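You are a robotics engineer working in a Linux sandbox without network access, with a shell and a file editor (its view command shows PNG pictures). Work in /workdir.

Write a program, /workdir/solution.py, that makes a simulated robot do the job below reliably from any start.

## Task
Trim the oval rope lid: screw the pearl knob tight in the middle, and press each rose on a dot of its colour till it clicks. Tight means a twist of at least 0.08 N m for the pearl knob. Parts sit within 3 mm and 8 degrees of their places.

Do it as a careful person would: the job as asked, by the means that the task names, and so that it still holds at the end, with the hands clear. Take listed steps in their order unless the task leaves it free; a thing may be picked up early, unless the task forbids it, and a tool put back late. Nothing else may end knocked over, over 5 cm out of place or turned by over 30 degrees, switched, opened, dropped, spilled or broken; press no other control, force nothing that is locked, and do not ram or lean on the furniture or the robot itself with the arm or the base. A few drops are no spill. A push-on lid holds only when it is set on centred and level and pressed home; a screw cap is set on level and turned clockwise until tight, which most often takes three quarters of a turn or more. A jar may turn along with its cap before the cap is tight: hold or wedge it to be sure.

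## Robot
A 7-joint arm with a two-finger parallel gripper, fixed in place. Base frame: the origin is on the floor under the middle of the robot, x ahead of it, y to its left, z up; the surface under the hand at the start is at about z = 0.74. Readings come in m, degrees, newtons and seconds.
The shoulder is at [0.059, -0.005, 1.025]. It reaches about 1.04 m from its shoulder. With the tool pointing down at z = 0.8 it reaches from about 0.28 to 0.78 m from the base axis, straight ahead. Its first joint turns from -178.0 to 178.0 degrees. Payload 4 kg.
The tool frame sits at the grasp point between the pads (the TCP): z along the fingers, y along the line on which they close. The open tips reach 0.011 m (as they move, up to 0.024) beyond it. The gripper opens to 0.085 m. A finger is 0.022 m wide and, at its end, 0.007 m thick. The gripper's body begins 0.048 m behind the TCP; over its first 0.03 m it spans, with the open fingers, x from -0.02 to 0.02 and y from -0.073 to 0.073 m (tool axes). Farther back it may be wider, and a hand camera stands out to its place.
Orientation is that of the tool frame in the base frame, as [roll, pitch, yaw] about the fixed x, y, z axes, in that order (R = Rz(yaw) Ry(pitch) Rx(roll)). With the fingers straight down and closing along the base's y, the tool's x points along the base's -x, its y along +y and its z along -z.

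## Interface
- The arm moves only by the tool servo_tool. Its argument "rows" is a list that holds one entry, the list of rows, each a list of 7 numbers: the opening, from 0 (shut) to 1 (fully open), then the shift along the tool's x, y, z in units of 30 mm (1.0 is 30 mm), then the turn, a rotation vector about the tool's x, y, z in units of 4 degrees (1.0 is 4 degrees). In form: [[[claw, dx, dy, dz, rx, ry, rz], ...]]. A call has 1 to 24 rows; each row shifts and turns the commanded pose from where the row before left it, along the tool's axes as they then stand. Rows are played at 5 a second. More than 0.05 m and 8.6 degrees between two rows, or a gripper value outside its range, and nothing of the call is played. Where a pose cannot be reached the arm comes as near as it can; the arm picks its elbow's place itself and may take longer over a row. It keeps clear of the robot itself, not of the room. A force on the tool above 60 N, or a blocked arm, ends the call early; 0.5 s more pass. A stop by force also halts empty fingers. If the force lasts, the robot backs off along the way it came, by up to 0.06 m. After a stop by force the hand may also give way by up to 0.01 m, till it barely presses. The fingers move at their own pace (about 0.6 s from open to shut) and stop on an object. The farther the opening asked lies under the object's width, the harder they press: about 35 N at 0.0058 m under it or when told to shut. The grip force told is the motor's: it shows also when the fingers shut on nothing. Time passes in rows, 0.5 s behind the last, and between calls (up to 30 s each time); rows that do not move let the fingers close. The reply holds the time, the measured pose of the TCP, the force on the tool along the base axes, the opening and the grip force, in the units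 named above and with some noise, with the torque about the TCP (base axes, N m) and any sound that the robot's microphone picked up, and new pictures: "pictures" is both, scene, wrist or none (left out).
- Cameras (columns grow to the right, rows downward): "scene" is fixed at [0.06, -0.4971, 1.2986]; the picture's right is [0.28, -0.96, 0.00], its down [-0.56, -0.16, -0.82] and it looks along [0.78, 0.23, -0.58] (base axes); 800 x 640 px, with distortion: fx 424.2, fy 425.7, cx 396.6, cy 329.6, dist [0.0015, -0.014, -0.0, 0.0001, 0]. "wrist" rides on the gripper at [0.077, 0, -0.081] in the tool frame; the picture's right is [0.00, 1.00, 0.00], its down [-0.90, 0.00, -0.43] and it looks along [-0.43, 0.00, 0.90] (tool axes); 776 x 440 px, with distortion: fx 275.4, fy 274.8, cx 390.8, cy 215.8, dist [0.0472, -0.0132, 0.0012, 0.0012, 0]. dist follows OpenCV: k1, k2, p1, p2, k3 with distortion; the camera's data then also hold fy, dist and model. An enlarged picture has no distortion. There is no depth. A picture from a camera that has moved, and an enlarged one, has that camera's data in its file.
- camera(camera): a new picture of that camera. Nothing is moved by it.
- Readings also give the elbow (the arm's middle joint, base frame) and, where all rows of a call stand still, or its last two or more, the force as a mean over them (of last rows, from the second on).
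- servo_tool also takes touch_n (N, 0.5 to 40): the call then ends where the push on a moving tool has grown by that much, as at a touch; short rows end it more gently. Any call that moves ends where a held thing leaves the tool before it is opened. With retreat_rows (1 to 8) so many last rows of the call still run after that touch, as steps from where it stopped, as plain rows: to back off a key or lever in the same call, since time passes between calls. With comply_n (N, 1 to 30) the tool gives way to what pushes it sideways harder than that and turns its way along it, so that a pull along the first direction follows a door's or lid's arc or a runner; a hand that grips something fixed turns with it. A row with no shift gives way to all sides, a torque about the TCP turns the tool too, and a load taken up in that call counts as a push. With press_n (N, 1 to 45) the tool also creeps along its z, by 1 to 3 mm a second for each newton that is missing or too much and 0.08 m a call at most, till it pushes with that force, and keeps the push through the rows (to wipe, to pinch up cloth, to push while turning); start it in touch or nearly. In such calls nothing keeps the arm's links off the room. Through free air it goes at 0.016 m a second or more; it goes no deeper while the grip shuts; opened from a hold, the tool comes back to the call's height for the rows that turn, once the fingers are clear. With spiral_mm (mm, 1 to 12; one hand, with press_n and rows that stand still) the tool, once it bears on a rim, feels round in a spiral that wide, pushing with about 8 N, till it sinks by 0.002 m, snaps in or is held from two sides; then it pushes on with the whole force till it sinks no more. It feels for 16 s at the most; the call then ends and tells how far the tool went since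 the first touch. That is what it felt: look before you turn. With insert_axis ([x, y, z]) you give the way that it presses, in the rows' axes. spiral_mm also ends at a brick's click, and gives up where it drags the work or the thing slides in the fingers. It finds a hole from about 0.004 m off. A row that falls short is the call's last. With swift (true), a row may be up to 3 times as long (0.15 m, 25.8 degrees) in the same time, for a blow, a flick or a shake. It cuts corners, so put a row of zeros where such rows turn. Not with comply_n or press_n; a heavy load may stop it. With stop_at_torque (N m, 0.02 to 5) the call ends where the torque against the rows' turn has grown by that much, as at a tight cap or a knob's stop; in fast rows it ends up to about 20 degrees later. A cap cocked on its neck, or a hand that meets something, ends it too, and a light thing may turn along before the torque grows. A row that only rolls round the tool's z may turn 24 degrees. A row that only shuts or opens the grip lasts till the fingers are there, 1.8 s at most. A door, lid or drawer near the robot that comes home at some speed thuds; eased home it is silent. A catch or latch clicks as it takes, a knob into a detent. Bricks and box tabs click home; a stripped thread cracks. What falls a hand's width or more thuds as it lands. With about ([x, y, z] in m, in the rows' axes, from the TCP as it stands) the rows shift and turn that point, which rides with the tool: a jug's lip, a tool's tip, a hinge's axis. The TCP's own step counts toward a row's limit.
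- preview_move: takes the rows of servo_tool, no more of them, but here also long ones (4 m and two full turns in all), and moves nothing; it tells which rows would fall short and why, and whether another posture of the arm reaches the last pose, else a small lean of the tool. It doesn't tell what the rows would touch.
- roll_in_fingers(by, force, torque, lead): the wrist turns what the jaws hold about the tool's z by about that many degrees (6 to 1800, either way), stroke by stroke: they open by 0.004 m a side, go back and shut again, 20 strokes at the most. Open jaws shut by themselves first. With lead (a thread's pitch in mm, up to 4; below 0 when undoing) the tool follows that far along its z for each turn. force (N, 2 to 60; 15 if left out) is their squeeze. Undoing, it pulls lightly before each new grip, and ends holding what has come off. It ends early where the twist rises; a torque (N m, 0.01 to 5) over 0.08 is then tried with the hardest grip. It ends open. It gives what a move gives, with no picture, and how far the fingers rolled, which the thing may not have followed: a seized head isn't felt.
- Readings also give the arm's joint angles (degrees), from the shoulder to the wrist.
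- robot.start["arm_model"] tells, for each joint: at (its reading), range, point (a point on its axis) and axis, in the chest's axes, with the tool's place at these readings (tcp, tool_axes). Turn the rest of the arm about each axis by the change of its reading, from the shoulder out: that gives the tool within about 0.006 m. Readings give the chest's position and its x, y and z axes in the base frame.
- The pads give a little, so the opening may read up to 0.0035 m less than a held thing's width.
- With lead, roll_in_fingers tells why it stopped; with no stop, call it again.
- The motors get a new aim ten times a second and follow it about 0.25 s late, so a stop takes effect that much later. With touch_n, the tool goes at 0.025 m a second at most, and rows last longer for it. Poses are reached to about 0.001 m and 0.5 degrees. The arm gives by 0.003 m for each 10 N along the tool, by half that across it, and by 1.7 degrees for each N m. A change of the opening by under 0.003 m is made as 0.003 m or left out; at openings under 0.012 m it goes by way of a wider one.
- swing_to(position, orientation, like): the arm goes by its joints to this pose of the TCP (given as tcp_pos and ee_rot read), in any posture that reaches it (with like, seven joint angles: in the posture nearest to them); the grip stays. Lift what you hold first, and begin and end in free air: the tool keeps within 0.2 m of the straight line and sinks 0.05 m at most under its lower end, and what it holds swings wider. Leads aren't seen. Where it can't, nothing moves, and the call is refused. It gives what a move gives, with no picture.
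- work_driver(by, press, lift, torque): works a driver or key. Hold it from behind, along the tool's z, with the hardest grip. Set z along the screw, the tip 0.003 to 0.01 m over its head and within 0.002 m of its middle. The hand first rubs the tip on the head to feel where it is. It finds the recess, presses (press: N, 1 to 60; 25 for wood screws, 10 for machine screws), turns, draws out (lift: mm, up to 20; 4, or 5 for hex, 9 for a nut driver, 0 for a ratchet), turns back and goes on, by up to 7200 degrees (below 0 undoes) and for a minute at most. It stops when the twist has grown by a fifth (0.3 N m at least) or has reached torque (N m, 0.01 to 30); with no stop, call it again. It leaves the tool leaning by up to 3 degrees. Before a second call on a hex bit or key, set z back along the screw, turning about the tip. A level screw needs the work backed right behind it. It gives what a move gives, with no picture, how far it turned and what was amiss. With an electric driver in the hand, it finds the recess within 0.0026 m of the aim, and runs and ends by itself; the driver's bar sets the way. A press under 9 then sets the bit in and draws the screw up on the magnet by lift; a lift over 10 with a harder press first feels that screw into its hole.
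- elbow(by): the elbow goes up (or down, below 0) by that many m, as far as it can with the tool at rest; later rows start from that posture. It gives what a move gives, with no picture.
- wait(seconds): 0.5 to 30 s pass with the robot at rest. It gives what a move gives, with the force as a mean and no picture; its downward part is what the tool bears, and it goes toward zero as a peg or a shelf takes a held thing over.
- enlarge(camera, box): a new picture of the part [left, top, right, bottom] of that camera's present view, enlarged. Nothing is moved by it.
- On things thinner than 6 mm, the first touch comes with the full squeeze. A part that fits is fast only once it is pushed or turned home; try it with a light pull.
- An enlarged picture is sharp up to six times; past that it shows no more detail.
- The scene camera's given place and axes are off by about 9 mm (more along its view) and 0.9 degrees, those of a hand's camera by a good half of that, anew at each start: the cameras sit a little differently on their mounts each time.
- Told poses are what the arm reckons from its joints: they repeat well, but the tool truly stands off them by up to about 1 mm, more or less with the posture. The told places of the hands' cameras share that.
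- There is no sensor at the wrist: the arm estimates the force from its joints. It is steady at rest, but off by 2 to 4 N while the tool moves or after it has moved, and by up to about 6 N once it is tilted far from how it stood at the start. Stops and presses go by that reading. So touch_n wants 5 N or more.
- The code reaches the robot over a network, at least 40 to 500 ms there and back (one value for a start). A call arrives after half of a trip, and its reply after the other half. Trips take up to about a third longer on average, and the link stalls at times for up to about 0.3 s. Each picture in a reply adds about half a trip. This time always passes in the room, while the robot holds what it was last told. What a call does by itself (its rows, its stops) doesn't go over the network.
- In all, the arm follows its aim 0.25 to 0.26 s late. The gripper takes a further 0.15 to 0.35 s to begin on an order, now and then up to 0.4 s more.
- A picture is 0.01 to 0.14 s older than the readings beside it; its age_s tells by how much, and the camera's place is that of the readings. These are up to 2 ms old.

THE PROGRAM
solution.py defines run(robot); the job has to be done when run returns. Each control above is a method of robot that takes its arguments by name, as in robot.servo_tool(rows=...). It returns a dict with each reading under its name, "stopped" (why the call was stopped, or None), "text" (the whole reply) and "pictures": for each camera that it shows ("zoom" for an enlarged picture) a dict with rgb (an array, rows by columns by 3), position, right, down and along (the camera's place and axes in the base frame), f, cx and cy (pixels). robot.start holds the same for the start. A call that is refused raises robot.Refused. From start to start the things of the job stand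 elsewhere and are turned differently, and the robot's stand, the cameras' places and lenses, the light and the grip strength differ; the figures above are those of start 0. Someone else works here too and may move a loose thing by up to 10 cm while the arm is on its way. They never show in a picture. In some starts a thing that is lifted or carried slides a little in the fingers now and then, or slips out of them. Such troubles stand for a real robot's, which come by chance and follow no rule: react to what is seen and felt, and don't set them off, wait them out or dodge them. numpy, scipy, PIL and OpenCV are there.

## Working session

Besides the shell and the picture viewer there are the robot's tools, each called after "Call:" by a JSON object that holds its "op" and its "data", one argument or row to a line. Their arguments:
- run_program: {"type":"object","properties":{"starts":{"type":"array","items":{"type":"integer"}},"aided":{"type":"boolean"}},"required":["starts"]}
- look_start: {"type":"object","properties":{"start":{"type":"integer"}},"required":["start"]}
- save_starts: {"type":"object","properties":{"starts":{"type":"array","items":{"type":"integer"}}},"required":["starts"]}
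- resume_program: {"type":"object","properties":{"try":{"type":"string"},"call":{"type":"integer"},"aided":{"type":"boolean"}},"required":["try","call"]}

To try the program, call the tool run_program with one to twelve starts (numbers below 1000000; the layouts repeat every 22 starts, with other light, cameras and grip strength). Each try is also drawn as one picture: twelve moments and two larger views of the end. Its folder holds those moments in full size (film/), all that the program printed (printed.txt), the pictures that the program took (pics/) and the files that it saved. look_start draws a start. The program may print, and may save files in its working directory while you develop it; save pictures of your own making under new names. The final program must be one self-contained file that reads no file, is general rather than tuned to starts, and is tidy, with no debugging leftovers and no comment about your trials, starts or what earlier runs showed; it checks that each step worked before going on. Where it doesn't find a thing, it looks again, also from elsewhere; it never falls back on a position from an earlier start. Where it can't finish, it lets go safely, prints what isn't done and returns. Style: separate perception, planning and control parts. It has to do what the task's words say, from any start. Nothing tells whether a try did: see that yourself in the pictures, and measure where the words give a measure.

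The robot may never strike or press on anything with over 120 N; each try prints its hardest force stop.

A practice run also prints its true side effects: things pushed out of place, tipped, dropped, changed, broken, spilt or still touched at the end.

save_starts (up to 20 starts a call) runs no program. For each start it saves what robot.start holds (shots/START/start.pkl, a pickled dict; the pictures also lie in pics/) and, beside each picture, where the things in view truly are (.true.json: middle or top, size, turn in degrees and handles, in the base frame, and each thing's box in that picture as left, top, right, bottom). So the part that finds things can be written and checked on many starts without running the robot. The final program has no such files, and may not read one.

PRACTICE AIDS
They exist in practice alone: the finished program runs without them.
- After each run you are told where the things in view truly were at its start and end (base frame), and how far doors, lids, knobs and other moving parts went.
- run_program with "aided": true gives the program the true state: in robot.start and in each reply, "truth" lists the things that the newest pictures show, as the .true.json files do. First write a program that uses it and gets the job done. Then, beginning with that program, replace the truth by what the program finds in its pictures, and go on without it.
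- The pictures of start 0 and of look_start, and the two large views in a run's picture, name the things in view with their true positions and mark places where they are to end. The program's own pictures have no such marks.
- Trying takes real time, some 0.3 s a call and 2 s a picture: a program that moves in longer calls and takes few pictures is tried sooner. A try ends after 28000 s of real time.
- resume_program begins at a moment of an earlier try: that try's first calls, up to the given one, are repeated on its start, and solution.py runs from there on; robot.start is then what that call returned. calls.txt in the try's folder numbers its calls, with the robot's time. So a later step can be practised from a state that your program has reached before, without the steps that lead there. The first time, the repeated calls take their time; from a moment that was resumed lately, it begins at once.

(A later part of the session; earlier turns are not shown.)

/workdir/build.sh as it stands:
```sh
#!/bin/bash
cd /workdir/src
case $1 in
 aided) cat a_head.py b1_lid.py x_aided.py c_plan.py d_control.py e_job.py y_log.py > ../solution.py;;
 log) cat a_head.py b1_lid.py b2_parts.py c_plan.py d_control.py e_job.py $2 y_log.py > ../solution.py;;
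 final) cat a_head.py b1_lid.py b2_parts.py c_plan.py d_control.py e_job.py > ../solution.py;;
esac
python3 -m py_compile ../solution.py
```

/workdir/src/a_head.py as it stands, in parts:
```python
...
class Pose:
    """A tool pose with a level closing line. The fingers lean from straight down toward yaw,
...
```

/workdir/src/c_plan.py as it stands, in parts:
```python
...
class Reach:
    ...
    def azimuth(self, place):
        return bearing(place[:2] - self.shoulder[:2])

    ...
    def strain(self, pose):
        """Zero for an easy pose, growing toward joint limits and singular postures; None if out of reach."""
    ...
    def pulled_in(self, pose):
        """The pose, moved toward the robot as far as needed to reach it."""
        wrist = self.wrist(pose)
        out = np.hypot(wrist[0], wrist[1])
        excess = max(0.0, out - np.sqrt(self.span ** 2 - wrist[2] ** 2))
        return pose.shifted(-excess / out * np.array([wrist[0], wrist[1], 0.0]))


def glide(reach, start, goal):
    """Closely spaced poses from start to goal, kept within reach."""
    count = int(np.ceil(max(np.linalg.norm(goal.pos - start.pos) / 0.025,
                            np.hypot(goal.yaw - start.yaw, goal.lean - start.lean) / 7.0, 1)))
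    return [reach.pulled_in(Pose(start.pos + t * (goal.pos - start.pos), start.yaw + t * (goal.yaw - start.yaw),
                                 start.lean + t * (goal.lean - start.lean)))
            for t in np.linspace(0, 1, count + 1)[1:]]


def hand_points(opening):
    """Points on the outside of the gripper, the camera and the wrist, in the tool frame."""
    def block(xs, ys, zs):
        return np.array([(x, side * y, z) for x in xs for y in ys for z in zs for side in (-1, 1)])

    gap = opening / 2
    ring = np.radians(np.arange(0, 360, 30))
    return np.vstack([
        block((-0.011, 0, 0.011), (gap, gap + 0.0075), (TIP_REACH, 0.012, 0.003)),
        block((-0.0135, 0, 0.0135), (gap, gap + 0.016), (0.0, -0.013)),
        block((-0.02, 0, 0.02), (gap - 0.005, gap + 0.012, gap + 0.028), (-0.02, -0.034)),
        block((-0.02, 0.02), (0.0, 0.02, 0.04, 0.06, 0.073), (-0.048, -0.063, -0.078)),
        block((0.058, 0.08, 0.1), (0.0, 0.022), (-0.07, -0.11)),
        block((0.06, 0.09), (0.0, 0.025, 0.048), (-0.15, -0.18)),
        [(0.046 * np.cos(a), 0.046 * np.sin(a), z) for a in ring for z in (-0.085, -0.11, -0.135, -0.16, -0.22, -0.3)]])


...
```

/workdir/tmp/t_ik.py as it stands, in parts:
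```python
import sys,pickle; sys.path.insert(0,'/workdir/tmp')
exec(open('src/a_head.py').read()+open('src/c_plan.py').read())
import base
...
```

```bash
cd /workdir; cat src/d_control.py; cat src/e_job.py
```

```text
# ======================================================================================
# Control
# ======================================================================================

FULL_OPENING = 0.085
SHUT_ON_PART = 0.018  # far enough under any part's width for the full squeeze
ROW_SHIFT, ROW_TURN, ROWS_PER_CALL = 0.03, 4.0, 24


class Arm:
    """Moves the tool through poses and keeps track of what was commanded, held and heard."""

    def __init__(self, robot):
        self.robot = robot
        self.reach = Reach(robot.start)
        self.reply = robot.start
        self.opening = FULL_OPENING
        self.holding = False
        self.heard = []
        self.resync()

    # ---- readings

    @property
    def pos(self):
        return np.array(self.reply["tcp_pos"], float)

    @property
    def axes(self):
        return Rotation.from_euler("xyz", self.reply["ee_rot"], degrees=True).as_matrix()

    @property
    def pose(self):
        """The measured pose; the last joint tells which way round the yaw is to be counted."""
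        axes = self.axes
        rough = self.reach.azimuth(self.pos) - self.reply["joint angles"][6]
        yaw = rough + wrap(bearing(axes[:, 1]) + 90 - rough)
        return Pose(self.pos, yaw, float(np.degrees(np.arctan2(axes[2, 0], -axes[2, 2]))))

    def resync(self):
        self.aim = (self.pos, self.axes)

    def call(self, tool, **arguments):
        try:
            self.reply = getattr(self.robot, tool)(**arguments)
        except self.robot.Refused as refusal:
            raise Setback(f"{tool} was refused: {refusal}") from None
        self.heard += [line for line in self.reply["text"].splitlines() if line.startswith("heard")]
        return self.reply

    def photo(self, box=None):
        if box is None:
            picture = self.robot.camera(camera="wrist")["pictures"]["wrist"]
        else:
            picture = self.robot.enlarge(camera="wrist", box=[int(v) for v in np.ravel(box)])["pictures"]["zoom"]
        return Shot(picture, self.pose, self.reply["opening"])

    # ---- motion

    def still_rows(self, count):
        return [[self.opening / FULL_OPENING] + [0.0] * 6] * count

    def rows_to(self, pose, step):
        pos, axes = self.aim
        turn = Rotation.from_matrix(axes.T @ pose.axes).as_rotvec(degrees=True)
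        count = int(np.ceil(max(np.linalg.norm(pose.pos - pos) / step, np.linalg.norm(turn) / 8.0, 1)))
        rows = []
        for _ in range(count):
            shift = (pose.pos - pos) @ axes / count
            rows.append([self.opening / FULL_OPENING, *map(float, shift / ROW_SHIFT), *map(float, turn / count / ROW_TURN)])
            axes = axes @ Rotation.from_rotvec(turn / count, degrees=True).as_matrix()
        self.aim = (pose.pos, pose.axes)
        return rows

    def play(self, rows, **options):
        """Plays rows; tells whether they all ran."""
        for first in range(0, len(rows), ROWS_PER_CALL):
            reply = self.call("servo_tool", rows=[rows[first:first + ROWS_PER_CALL]], **options)
            cut_short = reply["stopped"] or "out of reach" in reply["text"]
            if cut_short:
                self.resync()
            self.check_hold()
            if cut_short:
                return False
        return True

    def follow(self, poses, step=0.04):
        """Through free air to the last of poses."""
        for _ in range(3):
            if not self.play([row for pose in poses for row in self.rows_to(pose, step)] + self.still_rows(1)):
                raise Setback(f"the arm stopped on its way: {self.reply['stopped'] or 'out of reach'}")
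            poses = poses[-1:]
            skew = Rotation.from_matrix(self.axes.T @ poses[0].axes).magnitude()
            if np.linalg.norm(self.pos - poses[0].pos) < 0.0025 and np.degrees(skew) < 1.0:
                return
            self.resync()

    def feel_to(self, pose, force, step=0.004):
        """Slowly toward pose; tells whether something was touched on the way."""
        return not self.play(self.rows_to(pose, step), touch_n=force)

    def unfold_to(self, pose):
        """From any posture into the one that the planner reckons with."""
        orientation = Rotation.from_matrix(pose.axes).as_euler("xyz", degrees=True)
        self.call("swing_to", position=pose.pos.tolist(), orientation=orientation.tolist(),
                  like=self.reach.joints(pose).tolist())
        self.resync()

    def press(self, force, rows, **options):
        """Pushes straight down; the aim is left where the push took it."""
        self.play(self.still_rows(rows), press_n=force, insert_axis=(-UP @ self.axes).tolist(), **options)
        self.resync()

    # ---- fingers

    def set_opening(self, opening):
        self.holding = False
        if abs(opening - self.opening) > 0.001 or abs(opening - self.reply["opening"]) > 0.003:
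            self.opening = opening
            self.play(self.still_rows(1))

    def grip(self):
        self.set_opening(SHUT_ON_PART)
        self.holding = True
        self.check_hold()

    def check_hold(self):
        if self.holding and self.reply["opening"] < SHUT_ON_PART + 0.004:
            self.holding = False
            raise Setback("nothing is between the fingers")


# ======================================================================================
# The job
# ======================================================================================

SURVEY_POSE = Pose(np.array([0.585, 0.0, 1.0]), 0.0, 25.0)
LOOK_HEIGHT = 0.04  # of a part's sole over its dot, for the last look
TIGHT_TORQUE = 0.2  # N m, well over what the knob needs
ATTEMPTS = 14


class Job:
    def __init__(self, robot):
        self.arm = Arm(robot)
        self.mount = np.zeros(6)
        self.scene = None
        self.planner = None
        self.held = None

    # ---- looking

    def view(self, around=None):
        """What the hand camera sees; enlarged to the given points, if any."""
        view = View(self.arm.photo(), self.mount)
        return view if around is None else View(self.arm.photo(view.box_around(around)), self.mount)

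    def shot_from(self, pose):
        self.arm.follow(glide(self.arm.reach, self.arm.pose, pose))
        return self.arm.photo()

    def learn_scene(self):
        """Finds the lid, calibrates the camera on it and finds the board and the parts."""
        self.arm.unfold_to(SURVEY_POSE)
        for aside in (0.0, -0.2, 0.2, -0.4, 0.4):
            first = self.shot_from(SURVEY_POSE.shifted([0.0, aside, 0.0]))
            lid = find_lid(View(first, self.mount))
            if lid:
                break
        else:
            raise Setback("the lid was not found")
        wide = [self.shot_from(pose) for pose in self.survey_poses(lid)]
        azimuth = self.arm.reach.azimuth(lid.centre)
        close = [self.shot_from(Pose(lid.centre + offset, azimuth + yaw, lean)) for offset, yaw, lean in
                 [([-0.01, 0, 0.11], 85, 0), ([0, 0, 0.085], 0, 12), ([-0.01, 0, 0.11], -85, 0)]]
        self.mount, lid = calibrate([first] + wide + close, lid)
        views = [View(shot, self.mount) for shot in [first] + wide]
        self.scene = Scene(lid, *find_board(views, lid))
        self.planner = Planner(self.arm.reach, self.scene)
        self.scene.loose = find_parts(views, self.scene)

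    @staticmethod
    def survey_poses(lid):
        return [SURVEY_POSE.shifted([0.0, lid.centre[1] + aside, 0.0]) for aside in (0.18, -0.26)]

    def search(self):
        views = [View(self.shot_from(pose), self.mount) for pose in self.survey_poses(self.scene.lid)]
        self.scene.loose = find_parts(views, self.scene)

    # ---- handling

    def travel(self, goal):
        self.arm.follow(self.planner.route(self.arm.pose, goal, self.arm.reply["opening"], self.held))

    def choose(self, index):
        kind, place = self.scene.lid.kind(index), self.scene.lid.place(index)
        parts = [part for part in self.scene.loose if part.kind == kind]
        if not parts:
            raise Setback(f"no loose {self.scene.seated(index).name} was found")
        return min(parts, key=lambda part: level_distance(part.head, place))

    def line_up(self, part):
        """Hovers over a part until a close look bears out the plan."""
        for _ in range(4):
            handling = self.planner.handling(part)
            self.arm.set_opening(handling.grasp.opening)
            self.travel(handling.grasp.pose.raised(HOVER))
            seen = inspect_part(self.view(part.middle + 0.04 * CUBE), self.scene, part)
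            if seen is None:
                raise Setback(f"the {part.name} is not where it was")
            self.scene.swap(part, seen)
            steady = level_distance(seen.head, part.head) < 0.008 and angle_between(seen.axis, part.axis) < 8
            part = seen
            if steady:
                return part, self.planner.handling(part)
        raise Setback(f"the {part.name} does not stay in place")

    def pick(self, part, grasp):
        self.arm.set_opening(grasp.opening)
        if level_distance(self.arm.pos, grasp.pose.pos) > 0.012 or abs(self.arm.pose.yaw - grasp.pose.yaw) > 12:
            self.travel(grasp.pose.raised(HOVER))
        self.arm.follow([grasp.pose.raised(0.028)])
        if self.arm.feel_to(grasp.pose, force=9.0):
            raise Setback(f"the fingers met something over the {part.name}")
        self.arm.grip()
        self.held = self.arm.pose.to_tool(part)
        self.held = replace(self.held, head=self.held.head - [0.0, self.arm.pose.to_tool(part).head[1] - grasp.pose.to_tool(part).head[1], 0.0])
        self.scene.swap(part, None)
        self.arm.follow([grasp.pose.raised(0.012)], step=0.012)

    def put_down(self, pose):
        self.travel(pose.raised(0.012))
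        self.arm.feel_to(pose.raised(-0.002), force=6.0, step=0.003)
        part = self.arm.pose.to_base(self.held)
        self.let_go()
        axis = UP if part.stance == "upright" else -UP if part.stance == "inverted" else turn_z(part.heading)[:, 0]
        self.scene.swap(None, self.scene.resting(part.kind, part.head, axis))

    def let_go(self):
        self.held = None
        self.arm.set_opening(self.arm.reply["opening"] + FINGER_PLAY)
        self.arm.follow([self.arm.reach.pulled_in(self.arm.pose.raised(HOVER))], step=0.02)

    # ---- fitting

    def bring_onto_peg(self, index):
        """Sets the held part on its peg; returns the pose in which it would be fully home."""
        lean = round(self.arm.pose.lean)
        pose = self.planner.fitting_pose(self.held, index, lean, self.arm.pose.yaw)
        self.travel(pose.raised(LOOK_HEIGHT))
        place = self.scene.lid.place(index)
        carried = self.arm.pose.to_base(self.held)
        view = self.view(np.vstack([place + 0.025 * CUBE * [1, 1, 0], carried.middle + 0.02 * CUBE]))
        self.held = inspect_held(view, self.held)
        dots = fit_dots(view, self.scene.lid, [index], [self.arm.pose.to_base(self.held)])
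        print("   dot", index, dots and ((dots[index][0] - place) * 1000).round(1))
        if dots:
            self.scene.lid = replace(self.scene.lid, centre=self.scene.lid.centre + dots[index][0] - place)
        pose = self.planner.aligned(self.held, index, pose.yaw, pose.lean)
        self.arm.follow([pose.raised(PEG_HEIGHT + 0.006)], step=0.012)
        self.arm.feel_to(pose.raised(-0.002), force=6.0, step=0.002)
        print("   gap", ((self.arm.pos - pose.pos) * 1000).round(1))
        return pose

    def press_rose(self, index):
        self.arm.heard.clear()
        home = self.bring_onto_peg(index)
        if self.arm.pos[2] - home.pos[2] > 0.004:
            self.arm.press(10, 4, spiral_mm=5)
        for force in (15, 25, 35, 45):
            if not self.arm.heard:
                self.arm.press(force, 6)
        print("   pressed", force, self.arm.heard, ((self.arm.pos - home.pos) * 1000).round(1))
        self.arm.press(1, 6)
        self.let_go()

    def screw_knob(self, index):
        home = self.bring_onto_peg(index)
        self.arm.press(6, 4, spiral_mm=4)
        print("   spiral", ((self.arm.pos - home.pos) * 1000).round(1))
        self.held = None
        self.arm.holding = False
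        for _ in range(5):
            reply = self.arm.call("roll_in_fingers", by=900, force=25, torque=TIGHT_TORQUE, lead=THREAD_PITCH_MM)
            self.arm.resync()
            if "stopped" in reply["text"]:
                break
        self.arm.opening = reply["opening"]
        self.arm.follow([self.arm.pose.raised(HOVER)], step=0.02)

    def fit(self, index):
        for _ in range(ATTEMPTS):
            try:
                part, handling = self.line_up(self.choose(index))
                self.pick(part, handling.grasp)
                if handling.set_down:
                    self.put_down(handling.set_down)
                    continue
                (self.screw_knob if part.kind == "knob" else self.press_rose)(index)
                self.scene.fitted[index] = self.scene.seated(index)
                return
            except Setback as setback:
                print("SETBACK", setback)
                self.held = None
                self.arm.resync()
                self.let_go()
                self.arm.follow([self.arm.reach.pulled_in(self.arm.pose.raised(0.05))])
                self.search()

    def work(self):
        self.learn_scene()
        lid = self.scene.lid
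        for kind in ("knob",) + ROSE_COLOURS:
            for index in range(len(lid.dots)):
                if lid.kind(index) == kind:
                    self.fit(index)
        self.shot_from(Pose(lid.centre + [-0.05, 0, 0.16], 0, 20))


def run(robot):
    Job(robot).work()
```

```bash
cd /workdir; cat src/x_aided.py; cat src/y_log.py; cat tmp/lg.py; cat tmp/t1.py
```

```text
def true_parts(pic):
    out=[]
    for t in pic.get('truth') or []:
        if t['name'] not in ('press rose','pearl knob'): continue
        sh=KNOB if t['name']=='pearl knob' else ROSE
        tilt=np.radians(t['tilt']); ax=turn_z(t['yaw'])@np.array([0,-np.sin(tilt),np.cos(tilt)])
        c=np.array(t['centre'])+[0,-0.001,0]
        out.append(Part('knob' if sh is KNOB else 'rose',c+(sh.head_level-sh.height/2)*ax,ax))
    return out
def find_parts(views, scene):
    found=[]
    for v in views:
        for p in true_parts(v.shot.picture):
            if any(level_distance(p.head,q.head)<0.01 for q in found+list(scene.fitted.values())): continue
            if v.sample(v.unhidden(),p.head[None,None])[0,0]<0.99: continue
            if p.kind!='knob':
                r,g,b=np.median(v.sample(chroma(v.rgb),(p.head+0.005*p.axis+0.005*CUBE)[None]),axis=(0,1))
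                p=replace(p,kind='yellow' if g-b>0.1 else 'red' if r>0.62 else 'pink')
            found.append(scene.resting(p.kind,p.head,p.axis))
    print('   found',[(p.kind,p.stance,p.head[:2].round(3).tolist()) for p in found])
    return found
def inspect_part(view, scene, part):
    for p in true_parts(view.shot.picture):
        if (p.kind=='knob')==(part.kind=='knob') and level_distance(p.head,part.head)<0.02: return scene.resting(part.kind,p.head,p.axis)
def inspect_held(view, held):
    c=view.shot.tool.to_base(held)
    for p in true_parts(view.shot.picture):
        if np.linalg.norm(p.head-c.head)<0.02:
            print('   held off',((p.head-c.head)*1000).round(1),'tilt',round(angle_between(p.axis,UP)))
            if np.linalg.norm(p.head-c.head)>0.0025: return replace(held,head=view.shot.tool.to_tool(p).head)
    return held


import pickle as _pk, sys as _sys, builtins as _bi, traceback as _tb
_LOG=[]; _OUT=[]
def print(*a,**k): _OUT.append(' '.join(str(x) for x in a))
class _Rec:
    def __init__(s,robot): s._r=robot; s.start=robot.start; s.Refused=robot.Refused
    def __getattr__(s,name):
        f=getattr(s._r,name)
        def g(**kw):
            r=f(**kw)
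            fr=_sys._getframe(1); chain=[]; job=None
            while fr:
                if fr.f_code.co_name not in ('g','call','play','run','work','_run','<module>','<listcomp>'): chain.append(fr.f_code.co_name)
                if isinstance(fr.f_locals.get('self'),Job): job=fr.f_locals['self']
                if fr.f_code.co_name=='run': break
                fr=fr.f_back
            tag='/'.join(chain[::-1])
            skip=('t:','tcp_pos','ee_rot','wrist_f','wrist_t','opening','gripper_f','joint','elbow','chest')
            ex=[l[:150] for l in r['text'].split('\n') if not l.startswith(skip)]
            e={'tag':tag,'name':name,'reply':{k:v for k,v in r.items() if k not in('pictures','text')}}
            for c,p in r.get('pictures',{}).items():
                if 'truth' in r: p['truth']=r['truth']
                e['pic']={**p,'rgb':cv2.imencode('.png',p['rgb'])[1]}
                if job is not None:
                    po=job.arm.pose; e['tool']=(po.pos,po.yaw,po.lean); e['opening']=job.arm.reply['opening']; e['mount']=job.mount
                    e['held']=job.held and (job.held.kind,job.held.head,job.held.axis)
                    if job.scene:
                        sc=job.scene; e['scene']=dict(lid=(sc.lid.centre,sc.lid.yaw,sc.lid.dots),board=(sc.board_centre,sc.board_yaw),loose=[(p.kind,p.head,p.axis) for p in sc.loose],fitted=list(sc.fitted))
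            _LOG.append(e)
            if 'tcp_pos' in r and name not in ('camera','enlarge'):
                o={k:v for k,v in kw.items() if k in('touch_n','press_n','spiral_mm','by','stop_at_torque')}
                _OUT.append(f"#{len(_LOG)} t={r['t']} {tag} {o or ''} p={r['tcp_pos']} F={r['wrist_force']} T={r['wrist_torque'][2]} o={r['opening']} g={r['gripper_force']} q={[round(x) for x in r['joint angles']]} {ex or ''}")
            else: _OUT.append(f"#{len(_LOG)} {tag} {name}")
            return r
        return g
_run=run
def run(robot):
    try: _run(_Rec(robot))
    except Exception: _OUT.append(_tb.format_exc()); _bi.print('CRASH',_OUT[-1][-500:])
    _pk.dump(_LOG,open('log.pkl','wb')); open('trace.txt','w').write('\n'.join(_OUT)+'\n')
    _bi.print('setbacks',sum('SETBACK' in l or 'Setback' in l for l in _OUT))
import sys,pickle,cv2,numpy as np
def load(run):
    L=pickle.load(open(f'/workdir/runs/{run}/log.pkl','rb'))
    for i,e in enumerate(L): e['n']=i+1; e['run']=run
    return L
def rgb(e): return cv2.imdecode(e['pic']['rgb'],1)
def sheet(ims,out,cols,w):
    t=[]
    for im,txt in ims:
        im=cv2.resize(np.ascontiguousarray(im[...,::-1]),(w,int(im.shape[0]*w/im.shape[1])),interpolation=cv2.INTER_AREA)
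        for k,l in enumerate(txt.split('\n')): cv2.putText(im,l,(4,14+15*k),0,0.45,(0,0,0),3); cv2.putText(im,l,(4,14+15*k),0,0.45,(0,255,255),1)
        t.append(im)
    rows=[]
    for i in range(0,len(t),cols):
        r=t[i:i+cols]; h=max(x.shape[0] for x in r)
        rows.append(np.hstack([np.pad(x,((0,h-x.shape[0]),(0,0),(0,0))) for x in r]+[np.zeros((h,w,3),np.uint8)]*(cols-len(r))))
    cv2.imwrite(out,np.vstack(rows))
if __name__=='__main__':
    ims=[]
    for a in sys.argv[3:]:
        run,ns=a.split(':'); L=load(run)
        sel=[e for e in L if 'pic' in e and (str(e['n']) in ns.split(',') or (not ns[0].isdigit() and ns in e['tag']+' '+e['name']))]
        ims+=[(rgb(e),f"{run} #{e['n']} yaw {e['tool'][1]:.0f} lean {e['tool'][2]:.0f}") for e in sel]
    sheet(ims,'/workdir/tmp/m.png',int(sys.argv[1]),int(sys.argv[2]))
import sys,pickle,json,time; sys.path.insert(0,'/workdir')
from solution import *
from builtins import print
def rpose(r):
    axes=Rotation.from_euler('xyz',r['ee_rot'],degrees=True).as_matrix()
    return Pose(np.array(r['tcp_pos']),bearing(axes[:,1])+90,np.degrees(np.arctan2(axes[2,0],-axes[2,2])))
for st in (0,3,5):
    log=pickle.load(open(f'runs/004_start{st}/log.pkl','rb'))
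    shots=[Shot(r['pictures']['wrist'],rpose(r),r['opening']) for r in log]
    t=time.time(); lid=find_lid(View(shots[0],np.zeros(6))); print(lid.centre,lid.yaw,time.time()-t)
    m,lid=calibrate(shots,lid); print(m.round(4),lid.centre,lid.yaw,[d[0] for d in lid.dots],time.time()-t)
    print(find_board([View(s,m) for s in shots[:3]],lid))
# planner on all saved layouts
for st in range(12):
    d=pickle.load(open(f'shots/{st}/start.pkl','rb')); things={}
    for c in ('scene','wrist'):
        for t in json.load(open(f'shots/{st}/pics/000_{c}.true.json'))['things']: things[tuple(t['centre'])]=t
    ly=[-.14,.01,-.09,-.09,.11,.11,.11,-.04,-.09,-.04,-.14,-.14][st]
    sc=Scene(Lid(np.array([.69,ly,.771]),0,tuple(zip(['knob','red','red','pink','pink','yellow','yellow'],DOT_PATTERN))),np.array([.69,ly-.06,0]),0)
    sc.loose=[sc.resting(p.kind if p.kind=='knob' else 'red',p.head,p.axis) for p in true_parts({'truth':list(things.values())})]
    pl=Planner(Reach(d),sc); out=[]; t=time.time()
    for p in list(sc.loose):
        s=[]
        for i in range(4):
            try: h=pl.handling(p)
            except Setback as e: s.append('FAIL'); break
            g=h.grasp.pose; s.append(f'{g.yaw:.0f}/{g.lean:.0f}')
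            if not h.set_down: break
            q=h.set_down.to_base(g.to_tool(p)); s[-1]+=f'>{h.set_down.yaw:.0f}/{h.set_down.lean:.0f}@{q.head[0]:.2f},{q.head[1]:.2f}'; sc.swap(p,q); p=q
        out.append(' '.join(s))
    print(st,round(time.time()-t,1),' | '.join(out))
```

```bash
cd /workdir; python3 - <<'E'
import re
p='src/d_control.py'; s=open(p).read()
s=s.replace('rough = self.reach.azimuth(self.pos) - self.reply["joint angles"][6]','rough = self.reach.azimuth(self.pos) + self.reply["joint angles"][6]')
open(p,'w').write(s)
p='src/c_plan.py'; s=open(p).read()
old=s[s.index('def glide('):s.index('def hand_points')]
new='''def between(reach, start, goal):
    """Closely spaced poses on the straight way from start to goal, kept within reach."""
    count = int(np.ceil(max(np.linalg.norm(goal.pos - start.pos) / 0.025,
                            np.hypot(goal.yaw - start.yaw, goal.lean - start.lean) / 7.0, 1)))
    return [reach.pulled_in(Pose(start.pos + t * (goal.pos - start.pos), start.yaw + t * (goal.yaw - start.yaw),
                                 start.lean + t * (goal.lean - start.lean)))
            for t in np.linspace(0, 1, count + 1)[1:]]


def glide(reach, start, goal):
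    """The straight way if the wrist can follow it, else one with the fingers down in between."""
    straight = between(reach, start, goal)
    if abs(goal.yaw - start.yaw) < 15 or all(reach.strain(pose) is not None for pose in straight):
        return straight
    stops = [start, replace(start, lean=0.0), replace(goal, lean=0.0), goal]
    return [pose for leg in zip(stops, stops[1:]) for pose in between(reach, *leg)]


'''
s=s.replace(old,new)
open(p,'w').write(s)
E
./build.sh aided
```

```text
(no output)
```

Call:
{"op": "run_program", "data": {
  "starts": [0,1],
  "aided": true
}}

```text
start 0: the program ran to its end; ended at 523 s after 178 calls; force stops 0; side effects: none; picture: runs/012_start0/film.png
truly, at the start (base frame, m): press rose middle [0.738, -0.008, 0.768], turned 37.0 degrees; press rose middle [0.72, -0.265, 0.768], turned -55.0 degrees; press rose middle [0.669, 0.108, 0.768], turned -177.0 degrees; press rose middle [0.583, 0.092, 0.768], turned -119.0 degrees; press rose middle [0.628, -0.018, 0.768], turned 167.0 degrees; press rose middle [0.596, -0.314, 0.768], turned 153.0 degrees; pearl knob middle [0.778, -0.359, 0.769], turned 16.0 degrees
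truly, at the end (base frame, m): press rose middle [0.771, -0.142, 0.785], turned 27.0 degrees; press rose middle [0.648, -0.185, 0.785], turned 8.0 degrees; press rose middle [0.65, -0.095, 0.785], turned 174.0 degrees; press rose middle [0.607, -0.139, 0.785], turned -115.0 degrees; press rose middle [0.73, -0.096, 0.785], turned -111.0 degrees; press rose middle [0.728, -0.186, 0.785], turned 167.0 degrees; pearl knob middle [0.689, -0.141, 0.79], turned -7.0 degrees; oval rope lid middle [0.689, -0.141, 0.767], turned -1.0 degrees; purple work board middle [0.69, -0.2, 0.753], turned -90.0 degrees; leaflet middle [0.976, -0.189, 0.873], turned -90.0 degrees
setbacks 1

start 1: the program ran to its end; ended at 494 s after 161 calls; force stops 0; side effects: none; picture: runs/012_start1/film.png
truly, at the start (base frame, m): press rose middle [0.634, 0.124, 0.768], turned -31.0 degrees; press rose middle [0.8, -0.172, 0.768], turned 45.0 degrees; press rose middle [0.616, 0.301, 0.768], turned 153.0 degrees; press rose middle [0.682, 0.334, 0.768], turned 32.0 degrees; press rose middle [0.773, -0.101, 0.768], turned -101.0 degrees; press rose middle [0.664, -0.366, 0.768], turned -25.0 degrees; pearl knob middle [0.683, -0.211, 0.769], turned -115.0 degrees; purple work board middle [0.69, -0.05, 0.753], turned -90.0 degrees
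truly, at the end (base frame, m): press rose middle [0.771, 0.009, 0.785], turned -120.0 degrees; press rose middle [0.649, -0.035, 0.785], turned 52.0 degrees; press rose middle [0.65, 0.055, 0.785], turned 129.0 degrees; press rose middle [0.607, 0.01, 0.785], turned 4.0 degrees; press rose middle [0.73, 0.054, 0.785], turned -16.0 degrees; press rose middle [0.729, -0.036, 0.785], turned -7.0 degrees; pearl knob middle [0.689, 0.009, 0.79], turned -175.0 degrees; oval rope lid middle [0.689, 0.009, 0.767], turned -1.0 degrees; purple work board middle [0.69, -0.05, 0.753], turned -90.0 degrees; leaflet middle [0.973, -0.088, 0.873], turned -92.0 degrees
setbacks 0
```

```bash
cd /workdir; cut -c1-260 runs/012_start0/trace.txt | sed -n 1,95p
```

```text
#1 t=8.0 learn_scene/unfold_to  p=[0.5845, -0.0004, 1.0003] F=[-0.7, 0.8, 0.8] T=-0.47 o=0.0853 g=0.1 q=[-1, 16, -1, 102, 0, 37, 0] 
#2 t=9.2 learn_scene/shot_from/follow  p=[0.5852, 0.0007, 0.9991] F=[0.2, 1.0, 0.2] T=-0.58 o=0.0853 g=0.1 q=[-1, 16, -1, 102, 0, 37, 0] 
#3 learn_scene/shot_from/photo camera
#4 t=11.4 learn_scene/shot_from/follow  p=[0.5853, 0.032, 0.9995] F=[0.2, 2.0, 0.8] T=-0.37 o=0.0853 g=0.1 q=[5, 16, 0, 102, 3, 37, -6] 
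#5 learn_scene/shot_from/photo camera
#6 t=16.6 learn_scene/shot_from/follow  p=[0.5847, -0.4074, 0.9993] F=[0.0, 0.9, 0.5] T=-0.37 o=0.0853 g=0.2 q=[-48, 39, -4, 65, -18, 60, 52] 
#7 learn_scene/shot_from/photo camera
#8 t=20.9 learn_scene/shot_from/follow  p=[0.688, -0.1474, 0.88] F=[0.3, 1.1, -1.1] T=-0.21 o=0.0853 g=0.1 q=[-17, 55, -10, 50, 8, 76, 82] 
#9 learn_scene/shot_from/photo camera
#10 t=25.1 learn_scene/shot_from/follow  p=[0.6987, -0.1476, 0.8561] F=[-1.3, 0.0, -0.2] T=-0.4 o=0.0853 g=0.0 q=[-9, 48, 9, 70, -8, 50, 6] 
#11 learn_scene/shot_from/photo camera
#12 t=29.3 learn_scene/shot_from/follow  p=[0.6877, -0.1481, 0.8807] F=[-0.7, 0.4, -0.3] T=-0.24 o=0.0853 g=0.1 q=[-3, 56, 28, 51, -23, 78, -73] 
#13 learn_scene/shot_from/photo camera
   found [('red', 'upright', [0.738, -0.009]), ('pink', 'upright', [0.72, -0.266]), ('yellow', 'upright', [0.669, 0.107]), ('red', 'upright', [0.583, 0.091]), ('pink', 'upright', [0.628, -0.019]), ('yellow', 'upright', [0.596, -0.315]), ('knob', 'lying', [0.77
#14 t=33.9 fit/line_up/set_opening  p=[0.6879, -0.148, 0.8809] F=[-0.6, 0.4, -0.5] T=-0.22 o=0.0459 g=0.2 q=[-3, 56, 28, 51, -23, 78, -73] ['mean force: [-0.67, 0.55, -0.63]']
#15 t=37.2 fit/line_up/travel/follow  p=[0.7776, -0.3561, 0.8235] F=[0.6, -1.6, -1.5] T=-0.29 o=0.0464 g=0.0 q=[-9, 73, 35, 32, -9, 62, -55] 
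#16 fit/line_up/view/photo camera
#17 fit/line_up/view/photo enlarge
#18 t=40.8 fit/pick/follow  p=[0.7771, -0.3566, 0.8114] F=[2.1, -1.0, -1.0] T=-0.41 o=0.0464 g=0.1 q=[-9, 74, 35, 32, -9, 60, -56] 
#19 t=43.2 fit/pick/feel_to {'touch_n': 9.0} p=[0.7769, -0.3561, 0.7825] F=[0.4, 0.2, -0.2] T=-0.2 o=0.0459 g=0.0 q=[-8, 76, 37, 33, -12, 58, -56] 
#20 t=44.7 fit/pick/grip/set_opening  p=[0.7769, -0.3561, 0.783] F=[0.4, 0.2, 0.4] T=-0.17 o=0.0297 g=33.1 q=[-8, 76, 37, 34, -12, 58, -56] ['mean force: [0.37, 0.13, 0.18]']
#21 t=46.2 fit/pick/follow  p=[0.7775, -0.3561, 0.7955] F=[0.6, -1.1, -2.4] T=-0.47 o=0.0297 g=32.9 q=[-8, 75, 37, 33, -12, 59, -55] 
#22 t=49.2 fit/put_down/travel/follow  p=[0.5843, -0.3959, 0.7955] F=[-0.5, -0.5, 0.8] T=-0.31 o=0.0297 g=32.8 q=[-16, 78, 46, 28, -16, 92, -108] 
#23 t=51.1 fit/put_down/feel_to {'touch_n': 6.0} p=[0.5845, -0.3957, 0.7831] F=[-0.6, -0.9, 2.7] T=-0.09 o=0.0297 g=33.3 q=[-16, 79, 46, 28, -17, 90, -108] 
#24 t=52.6 fit/put_down/let_go/set_opening  p=[0.5845, -0.3957, 0.7817] F=[0.7, -0.7, 0.6] T=-0.3 o=0.0456 g=0.0 q=[-16, 79, 46, 28, -17, 90, -108] ['mean force: [0.08, -0.96, 1.42]']
#25 t=54.0 fit/put_down/let_go/follow  p=[0.5844, -0.3948, 0.8221] F=[0.2, -1.3, -0.6] T=-0.41 o=0.0456 g=0.1 q=[-16, 76, 46, 27, -16, 94, -107] 
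#26 t=59.8 fit/line_up/travel/follow  p=[0.5741, -0.4027, 0.8339] F=[-0.1, 0.3, -0.8] T=-0.02 o=0.0456 g=0.0 q=[-34, 58, 9, 52, -8, 71, 24] 
#27 t=64.5 fit/line_up/travel/follow  p=[0.5702, -0.4051, 0.8193] F=[-0.1, 3.7, -0.6] T=-0.66 o=0.0456 g=0.1 q=[-76, 75, -34, 57, -29, 66, 115] 
#28 fit/line_up/view/photo camera
#29 fit/line_up/view/photo enlarge
#30 t=67.0 fit/pick/follow  p=[0.5705, -0.4055, 0.807] F=[-2.0, 4.3, -1.0] T=-1.05 o=0.0456 g=0.0 q=[-76, 76, -34, 58, -29, 65, 116] 
#31 t=69.4 fit/pick/feel_to {'touch_n': 9.0} p=[0.5708, -0.405, 0.7795] F=[-3.1, 2.0, 0.6] T=-0.53 o=0.0456 g=0.1 q=[-76, 78, -34, 57, -29, 64, 117] 
#32 t=70.9 fit/pick/grip/set_opening  p=[0.5708, -0.4049, 0.7795] F=[-3.3, 2.2, 0.7] T=-0.55 o=0.0297 g=34.4 q=[-76, 78, -34, 57, -29, 64, 117] ['mean force: [-3.22, 2.13, 0.62]']
#33 t=72.4 fit/pick/follow  p=[0.5707, -0.4054, 0.7919] F=[-1.6, 3.7, -2.2] T=-0.99 o=0.0297 g=34.1 q=[-76, 77, -34, 58, -29, 64, 117] 
#34 t=76.0 fit/put_down/travel/follow  p=[0.6053, -0.412, 0.8004] F=[0.7, -1.5, -1.1] T=-0.3 o=0.0297 g=34.0 q=[-22, 71, 11, 35, 17, 80, 75] 
#35 t=77.9 fit/put_down/feel_to {'touch_n': 6.0} p=[0.6051, -0.4123, 0.7881] F=[-0.2, -1.8, 1.8] T=-0.22 o=0.0297 g=33.9 q=[-22, 72, 11, 35, 17, 79, 74] 
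#36 t=79.4 fit/put_down/let_go/set_opening  p=[0.6052, -0.4123, 0.7859] F=[0.9, -1.8, -0.8] T=-0.51 o=0.0456 g=0.0 q=[-22, 72, 11, 36, 17, 79, 74] ['mean force: [0.35, -1.78, 0.16]']
#37 t=80.9 fit/put_down/let_go/follow  p=[0.6062, -0.4106, 0.8264] F=[0.1, -0.4, -0.8] T=-0.35 o=0.0456 g=0.0 q=[-22, 70, 11, 34, 17, 83, 76] 
#38 t=85.2 fit/line_up/travel/follow  p=[0.6007, -0.4175, 0.8222] F=[-0.2, -0.2, -0.4] T=-0.33 o=0.0456 g=0.1 q=[-36, 64, 7, 41, -6, 76, 0] 
#39 t=86.5 fit/line_up/travel/follow  p=[0.5991, -0.4198, 0.8204] F=[0.5, 0.9, 0.7] T=-0.38 o=0.0456 g=0.0 q=[-36, 64, 7, 40, -7, 77, 0] 
#40 fit/line_up/view/photo camera
#41 fit/line_up/view/photo enlarge
#42 t=88.9 fit/pick/follow  p=[0.5985, -0.4216, 0.8085] F=[1.1, 0.9, 1.1] T=-0.33 o=0.0456 g=0.1 q=[-36, 65, 7, 40, -7, 75, 1] 
#43 t=91.3 fit/pick/feel_to {'touch_n': 9.0} p=[0.5985, -0.4216, 0.7804] F=[-0.9, 1.8, -0.9] T=-0.13 o=0.0456 g=0.0 q=[-36, 67, 7, 42, -7, 72, 1] 
#44 t=92.8 fit/pick/grip/set_opening  p=[0.5986, -0.4217, 0.7804] F=[-1.2, 1.4, -0.7] T=-0.22 o=0.0289 g=34.1 q=[-36, 67, 7, 42, -7, 72, 1] ['mean force: [-1.14, 1.34, -0.7]']
#45 t=94.3 fit/pick/follow  p=[0.5988, -0.4217, 0.7928] F=[0.3, 0.8, -1.6] T=-0.44 o=0.0289 g=33.7 q=[-36, 66, 7, 41, -7, 73, 1] 
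#46 t=98.0 fit/screw_knob/bring_onto_peg/travel/follow  p=[0.6888, -0.1411, 0.8359] F=[0.5, 0.9, 0.5] T=-0.27 o=0.0289 g=33.2 q=[-12, 57, 2, 54, -2, 70, 2] 
#47 fit/screw_knob/bring_onto_peg/view/photo camera
#48 fit/screw_knob/bring_onto_peg/view/photo enlarge
   held off [-0.7 -1.   0.1] tilt 1
   dot 0 [-0.2 -0.4  0. ]
#49 t=100.7 fit/screw_knob/bring_onto_peg/follow  p=[0.6884, -0.1408, 0.8113] F=[-0.3, 1.6, -1.5] T=-0.11 o=0.0289 g=33.0 q=[-12, 58, 2, 56, -2, 67, 2] 
#50 t=103.1 fit/screw_knob/bring_onto_peg/feel_to {'touch_n': 6.0} p=[0.6895, -0.141, 0.8028] F=[1.1, 0.9, -0.2] T=-0.2 o=0.0292 g=34.5 q=[-12, 59, 2, 56, -2, 66, 2] ["stopped in row 8: the force on the tool changed by as much as was asked; the commanded pose 
   gap [0.6 0.1 6.1]
#51 t=120.6 fit/screw_knob/press {'press_n': 6, 'spiral_mm': 4} p=[0.6895, -0.1406, 0.8026] F=[-2.7, 2.4, 8.7] T=-0.28 o=0.0292 g=33.3 q=[-12, 59, 2, 56, -2, 65, 1] ['mean force: [-0.63, 2.09, 5.18]', 'the tool went since the first touch: [0.0001, 0.0004, -0.0
   spiral [0.6 0.5 5.9]
#52 t=185.3 fit/screw_knob {'by': 900} p=[0.6892, -0.1404, 0.801] F=[-1.0, 1.5, -0.7] T=-0.27 o=0.0424 g=0.2 q=[2, 62, 38, 58, -36, 70, -161] ['mean force: [-0.91, 1.43, -0.77]', 'fingers rolled: 900.0', 'strokes: 6']
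#53 t=246.2 fit/screw_knob {'by': 900} p=[0.6893, -0.1402, 0.7997] F=[-1.2, 0.1, -0.9] T=-0.33 o=0.0424 g=0.1 q=[3, 62, 39, 58, -36, 70, -161] ['mean force: [-1.11, 0.26, -0.88]', 'fingers rolled: 720.0', 'strokes: 5']
#54 t=300.9 fit/screw_knob {'by': 900} p=[0.6894, -0.1401, 0.8] F=[-0.4, -0.1, -1.1] T=-0.24 o=0.0424 g=0.1 q=[-2, 60, 27, 56, -24, 68, -107] ['mean force: [-0.32, -0.15, -0.97]', 'fingers rolled: 502.0', 'strokes: 5', 'stopped: the twist at the wrist rose to 
#55 t=302.6 fit/screw_knob/follow  p=[0.6893, -0.1399, 0.8403] F=[0.7, 0.7, -3.1] T=-0.61 o=0.0424 g=0.1 q=[-2, 58, 28, 54, -23, 73, -108] 
#56 t=304.1 fit/line_up/set_opening  p=[0.6893, -0.1399, 0.8401] F=[0.5, 0.7, -3.2] T=-0.62 o=0.0483 g=0.0 q=[-2, 58, 28, 54, -23, 73, -108] ['mean force: [0.57, 0.75, -3.14]']
#57 t=309.5 fit/line_up/travel/follow  p=[0.7362, -0.0094, 0.8232] F=[-1.5, 0.3, 0.4] T=-0.41 o=0.0483 g=0.1 q=[-2, 53, -2, 66, 2, 49, 0] 
#58 fit/line_up/view/photo camera
#59 fit/line_up/view/photo enlarge
#60 t=311.9 fit/pick/follow  p=[0.7362, -0.0091, 0.811] F=[0.7, -0.1, -0.1] T=-0.25 o=0.0483 g=0.0 q=[-2, 54, -2, 66, 2, 48, 0] 
#61 t=314.4 fit/pick/feel_to {'touch_n': 9.0} p=[0.7357, -0.009, 0.7835] F=[-0.2, -0.4, 0.9] T=-0.03 o=0.0483 g=0.1 q=[-2, 56, -1, 67, 2, 44, 0] 
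#62 t=316.0 fit/pick/grip/set_opening  p=[0.7361, -0.0091, 0.7838] F=[0.3, -0.5, 1.2] T=-0.07 o=0.0308 g=34.8 q=[-2, 56, -1, 67, 2, 44, 0] ['mean force: [0.0, -0.48, 1.04]']
#63 t=317.5 fit/pick/follow  p=[0.736, -0.0091, 0.7954] F=[0.8, -0.5, -1.1] T=-0.52 o=0.0308 g=34.6 q=[-2, 55, -1, 67, 2, 46, 0] 
#64 t=320.0 fit/press_rose/bring_onto_peg/travel/follow  p=[0.7691, -0.1415, 0.8399] F=[0.8, 1.0, -0.8] T=-0.28 o=0.0308 g=34.8 q=[-11, 59, 0, 50, -1, 60, 1] 
#65 fit/press_rose/bring_onto_peg/view/photo camera
#66 fit/press_rose/bring_onto_peg/view/photo enlarge
   held off [ 0.  -1.1  0.5] tilt 0
   dot 1 [-1.1 -1.7  0. ]
#67 t=322.8 fit/press_rose/bring_onto_peg/follow  p=[0.7679, -0.1431, 0.8149] F=[-1.4, 1.7, -0.8] T=-0.33 o=0.0308 g=34.6 q=[-12, 60, 0, 51, -1, 56, 1] 
#68 t=325.4 fit/press_rose/bring_onto_peg/feel_to {'touch_n': 6.0} p=[0.7686, -0.1423, 0.8011] F=[0.5, 1.4, 3.1] T=-0.25 o=0.0308 g=35.1 q=[-11, 61, 0, 52, -1, 54, 1] 
   gap [0.4 0.3 1. ]
#69 t=327.5 fit/press_rose/press {'press_n': 15} p=[0.7697, -0.1423, 0.8007] F=[-4.4, 2.8, 14.5] T=-0.24 o=0.0308 g=34.7 q=[-12, 61, 0, 52, -1, 54, 1] ['mean force: [-4.01, 2.38, 12.37]']
#70 t=329.6 fit/press_rose/press {'press_n': 25} p=[0.7699, -0.1421, 0.7999] F=[-9.8, 3.8, 25.5] T=-0.23 o=0.0308 g=34.6 q=[-11, 61, 0, 53, -1, 53, 1] ['mean force: [-8.78, 3.66, 22.72]', 'heard: snap']
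   pressed 45 ['heard: snap'] [ 1.7  0.5 -0.2]
#71 t=331.6 fit/press_rose/press {'press_n': 1} p=[0.7694, -0.1421, 0.8] F=[2.9, 1.1, 1.4] T=-0.26 o=0.0308 g=35.0 q=[-11, 61, 0, 52, -1, 55, 1] ['mean force: [0.51, 1.77, 5.88]']
#72 t=332.9 fit/press_rose/let_go/set_opening  p=[0.7681, -0.1426, 0.7989] F=[-0.5, 0.8, -0.1] T=-0.26 o=0.0473 g=0.1 q=[-11, 61, 0, 52, -1, 55, 1] ['mean force: [0.63, 0.68, 0.57]']
#73 t=334.4 fit/press_rose/let_go/follow  p=[0.7671, -0.1433, 0.8384] F=[0.6, 1.5, -0.9] T=-0.34 o=0.0473 g=0.0 q=[-11, 59, 1, 50, 0, 60, 1] 
#74 t=335.4 fit/line_up/set_opening  p=[0.7671, -0.1434, 0.8382] F=[0.4, 1.5, -0.9] T=-0.37 o=0.0473 g=0.1 q=[-11, 59, 1, 50, 0, 60, 1] ['mean force: [0.47, 1.5, -0.89]']
#75 t=339.5 fit/line_up/travel/follow  p=[0.5806, 0.0891, 0.822] F=[-0.2, -1.0, 0.6] T=-0.09 o=0.0473 g=0.1 q=[-8, 41, -20, 97, 8, 36, 37] 
#76 fit/line_up/view/photo camera
#77 fit/line_up/view/photo enlarge
SETBACK the red rose is not where it was
#78 t=342.1 fit/let_go/set_opening  p=[0.5807, 0.0888, 0.822] F=[-0.3, -0.7, 0.7] T=-0.14 o=0.0632 g=0.1 q=[-8, 41, -20, 97, 8, 36, 37] ['mean force: [-0.35, -0.8, 0.63]']
#79 t=343.8 fit/let_go/follow  p=[0.5807, 0.0884, 0.8626] F=[-0.8, 2.6, -1.1] T=-0.33 o=0.0632 g=0.0 q=[-9, 37, -21, 94, 7, 42, 38] 
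#80 t=345.2 fit/follow  p=[0.5808, 0.0883, 0.9134] F=[-1.3, 0.3, 0.0] T=-0.36 o=0.0632 g=0.2 q=[-10, 33, -23, 91, 6, 49, 38] 
#81 t=347.9 fit/search/shot_from/follow  p=[0.5853, 0.0366, 1.0013] F=[-1.1, 1.8, -1.1] T=-0.48 o=0.0632 g=0.2 q=[1, 17, -5, 101, 6, 38, -10] 
#82 fit/search/shot_from/photo camera
#83 t=353.1 fit/search/shot_from/follow  p=[0.5842, -0.4033, 1.0001] F=[1.9, 2.0, -1.3] T=-0.55 o=0.0632 g=0.1 q=[-50, 38, -8, 66, -14, 59, 50] 
#84 fit/search/shot_from/photo camera
   found [('pink', 'upright', [0.72, -0.266]), ('yellow', 'upright', [0.669, 0.107]), ('red', 'upright', [0.624, 0.16]), ('pink', 'upright', [0.628, -0.019]), ('yellow', 'upright', [0.596, -0.315])]
```

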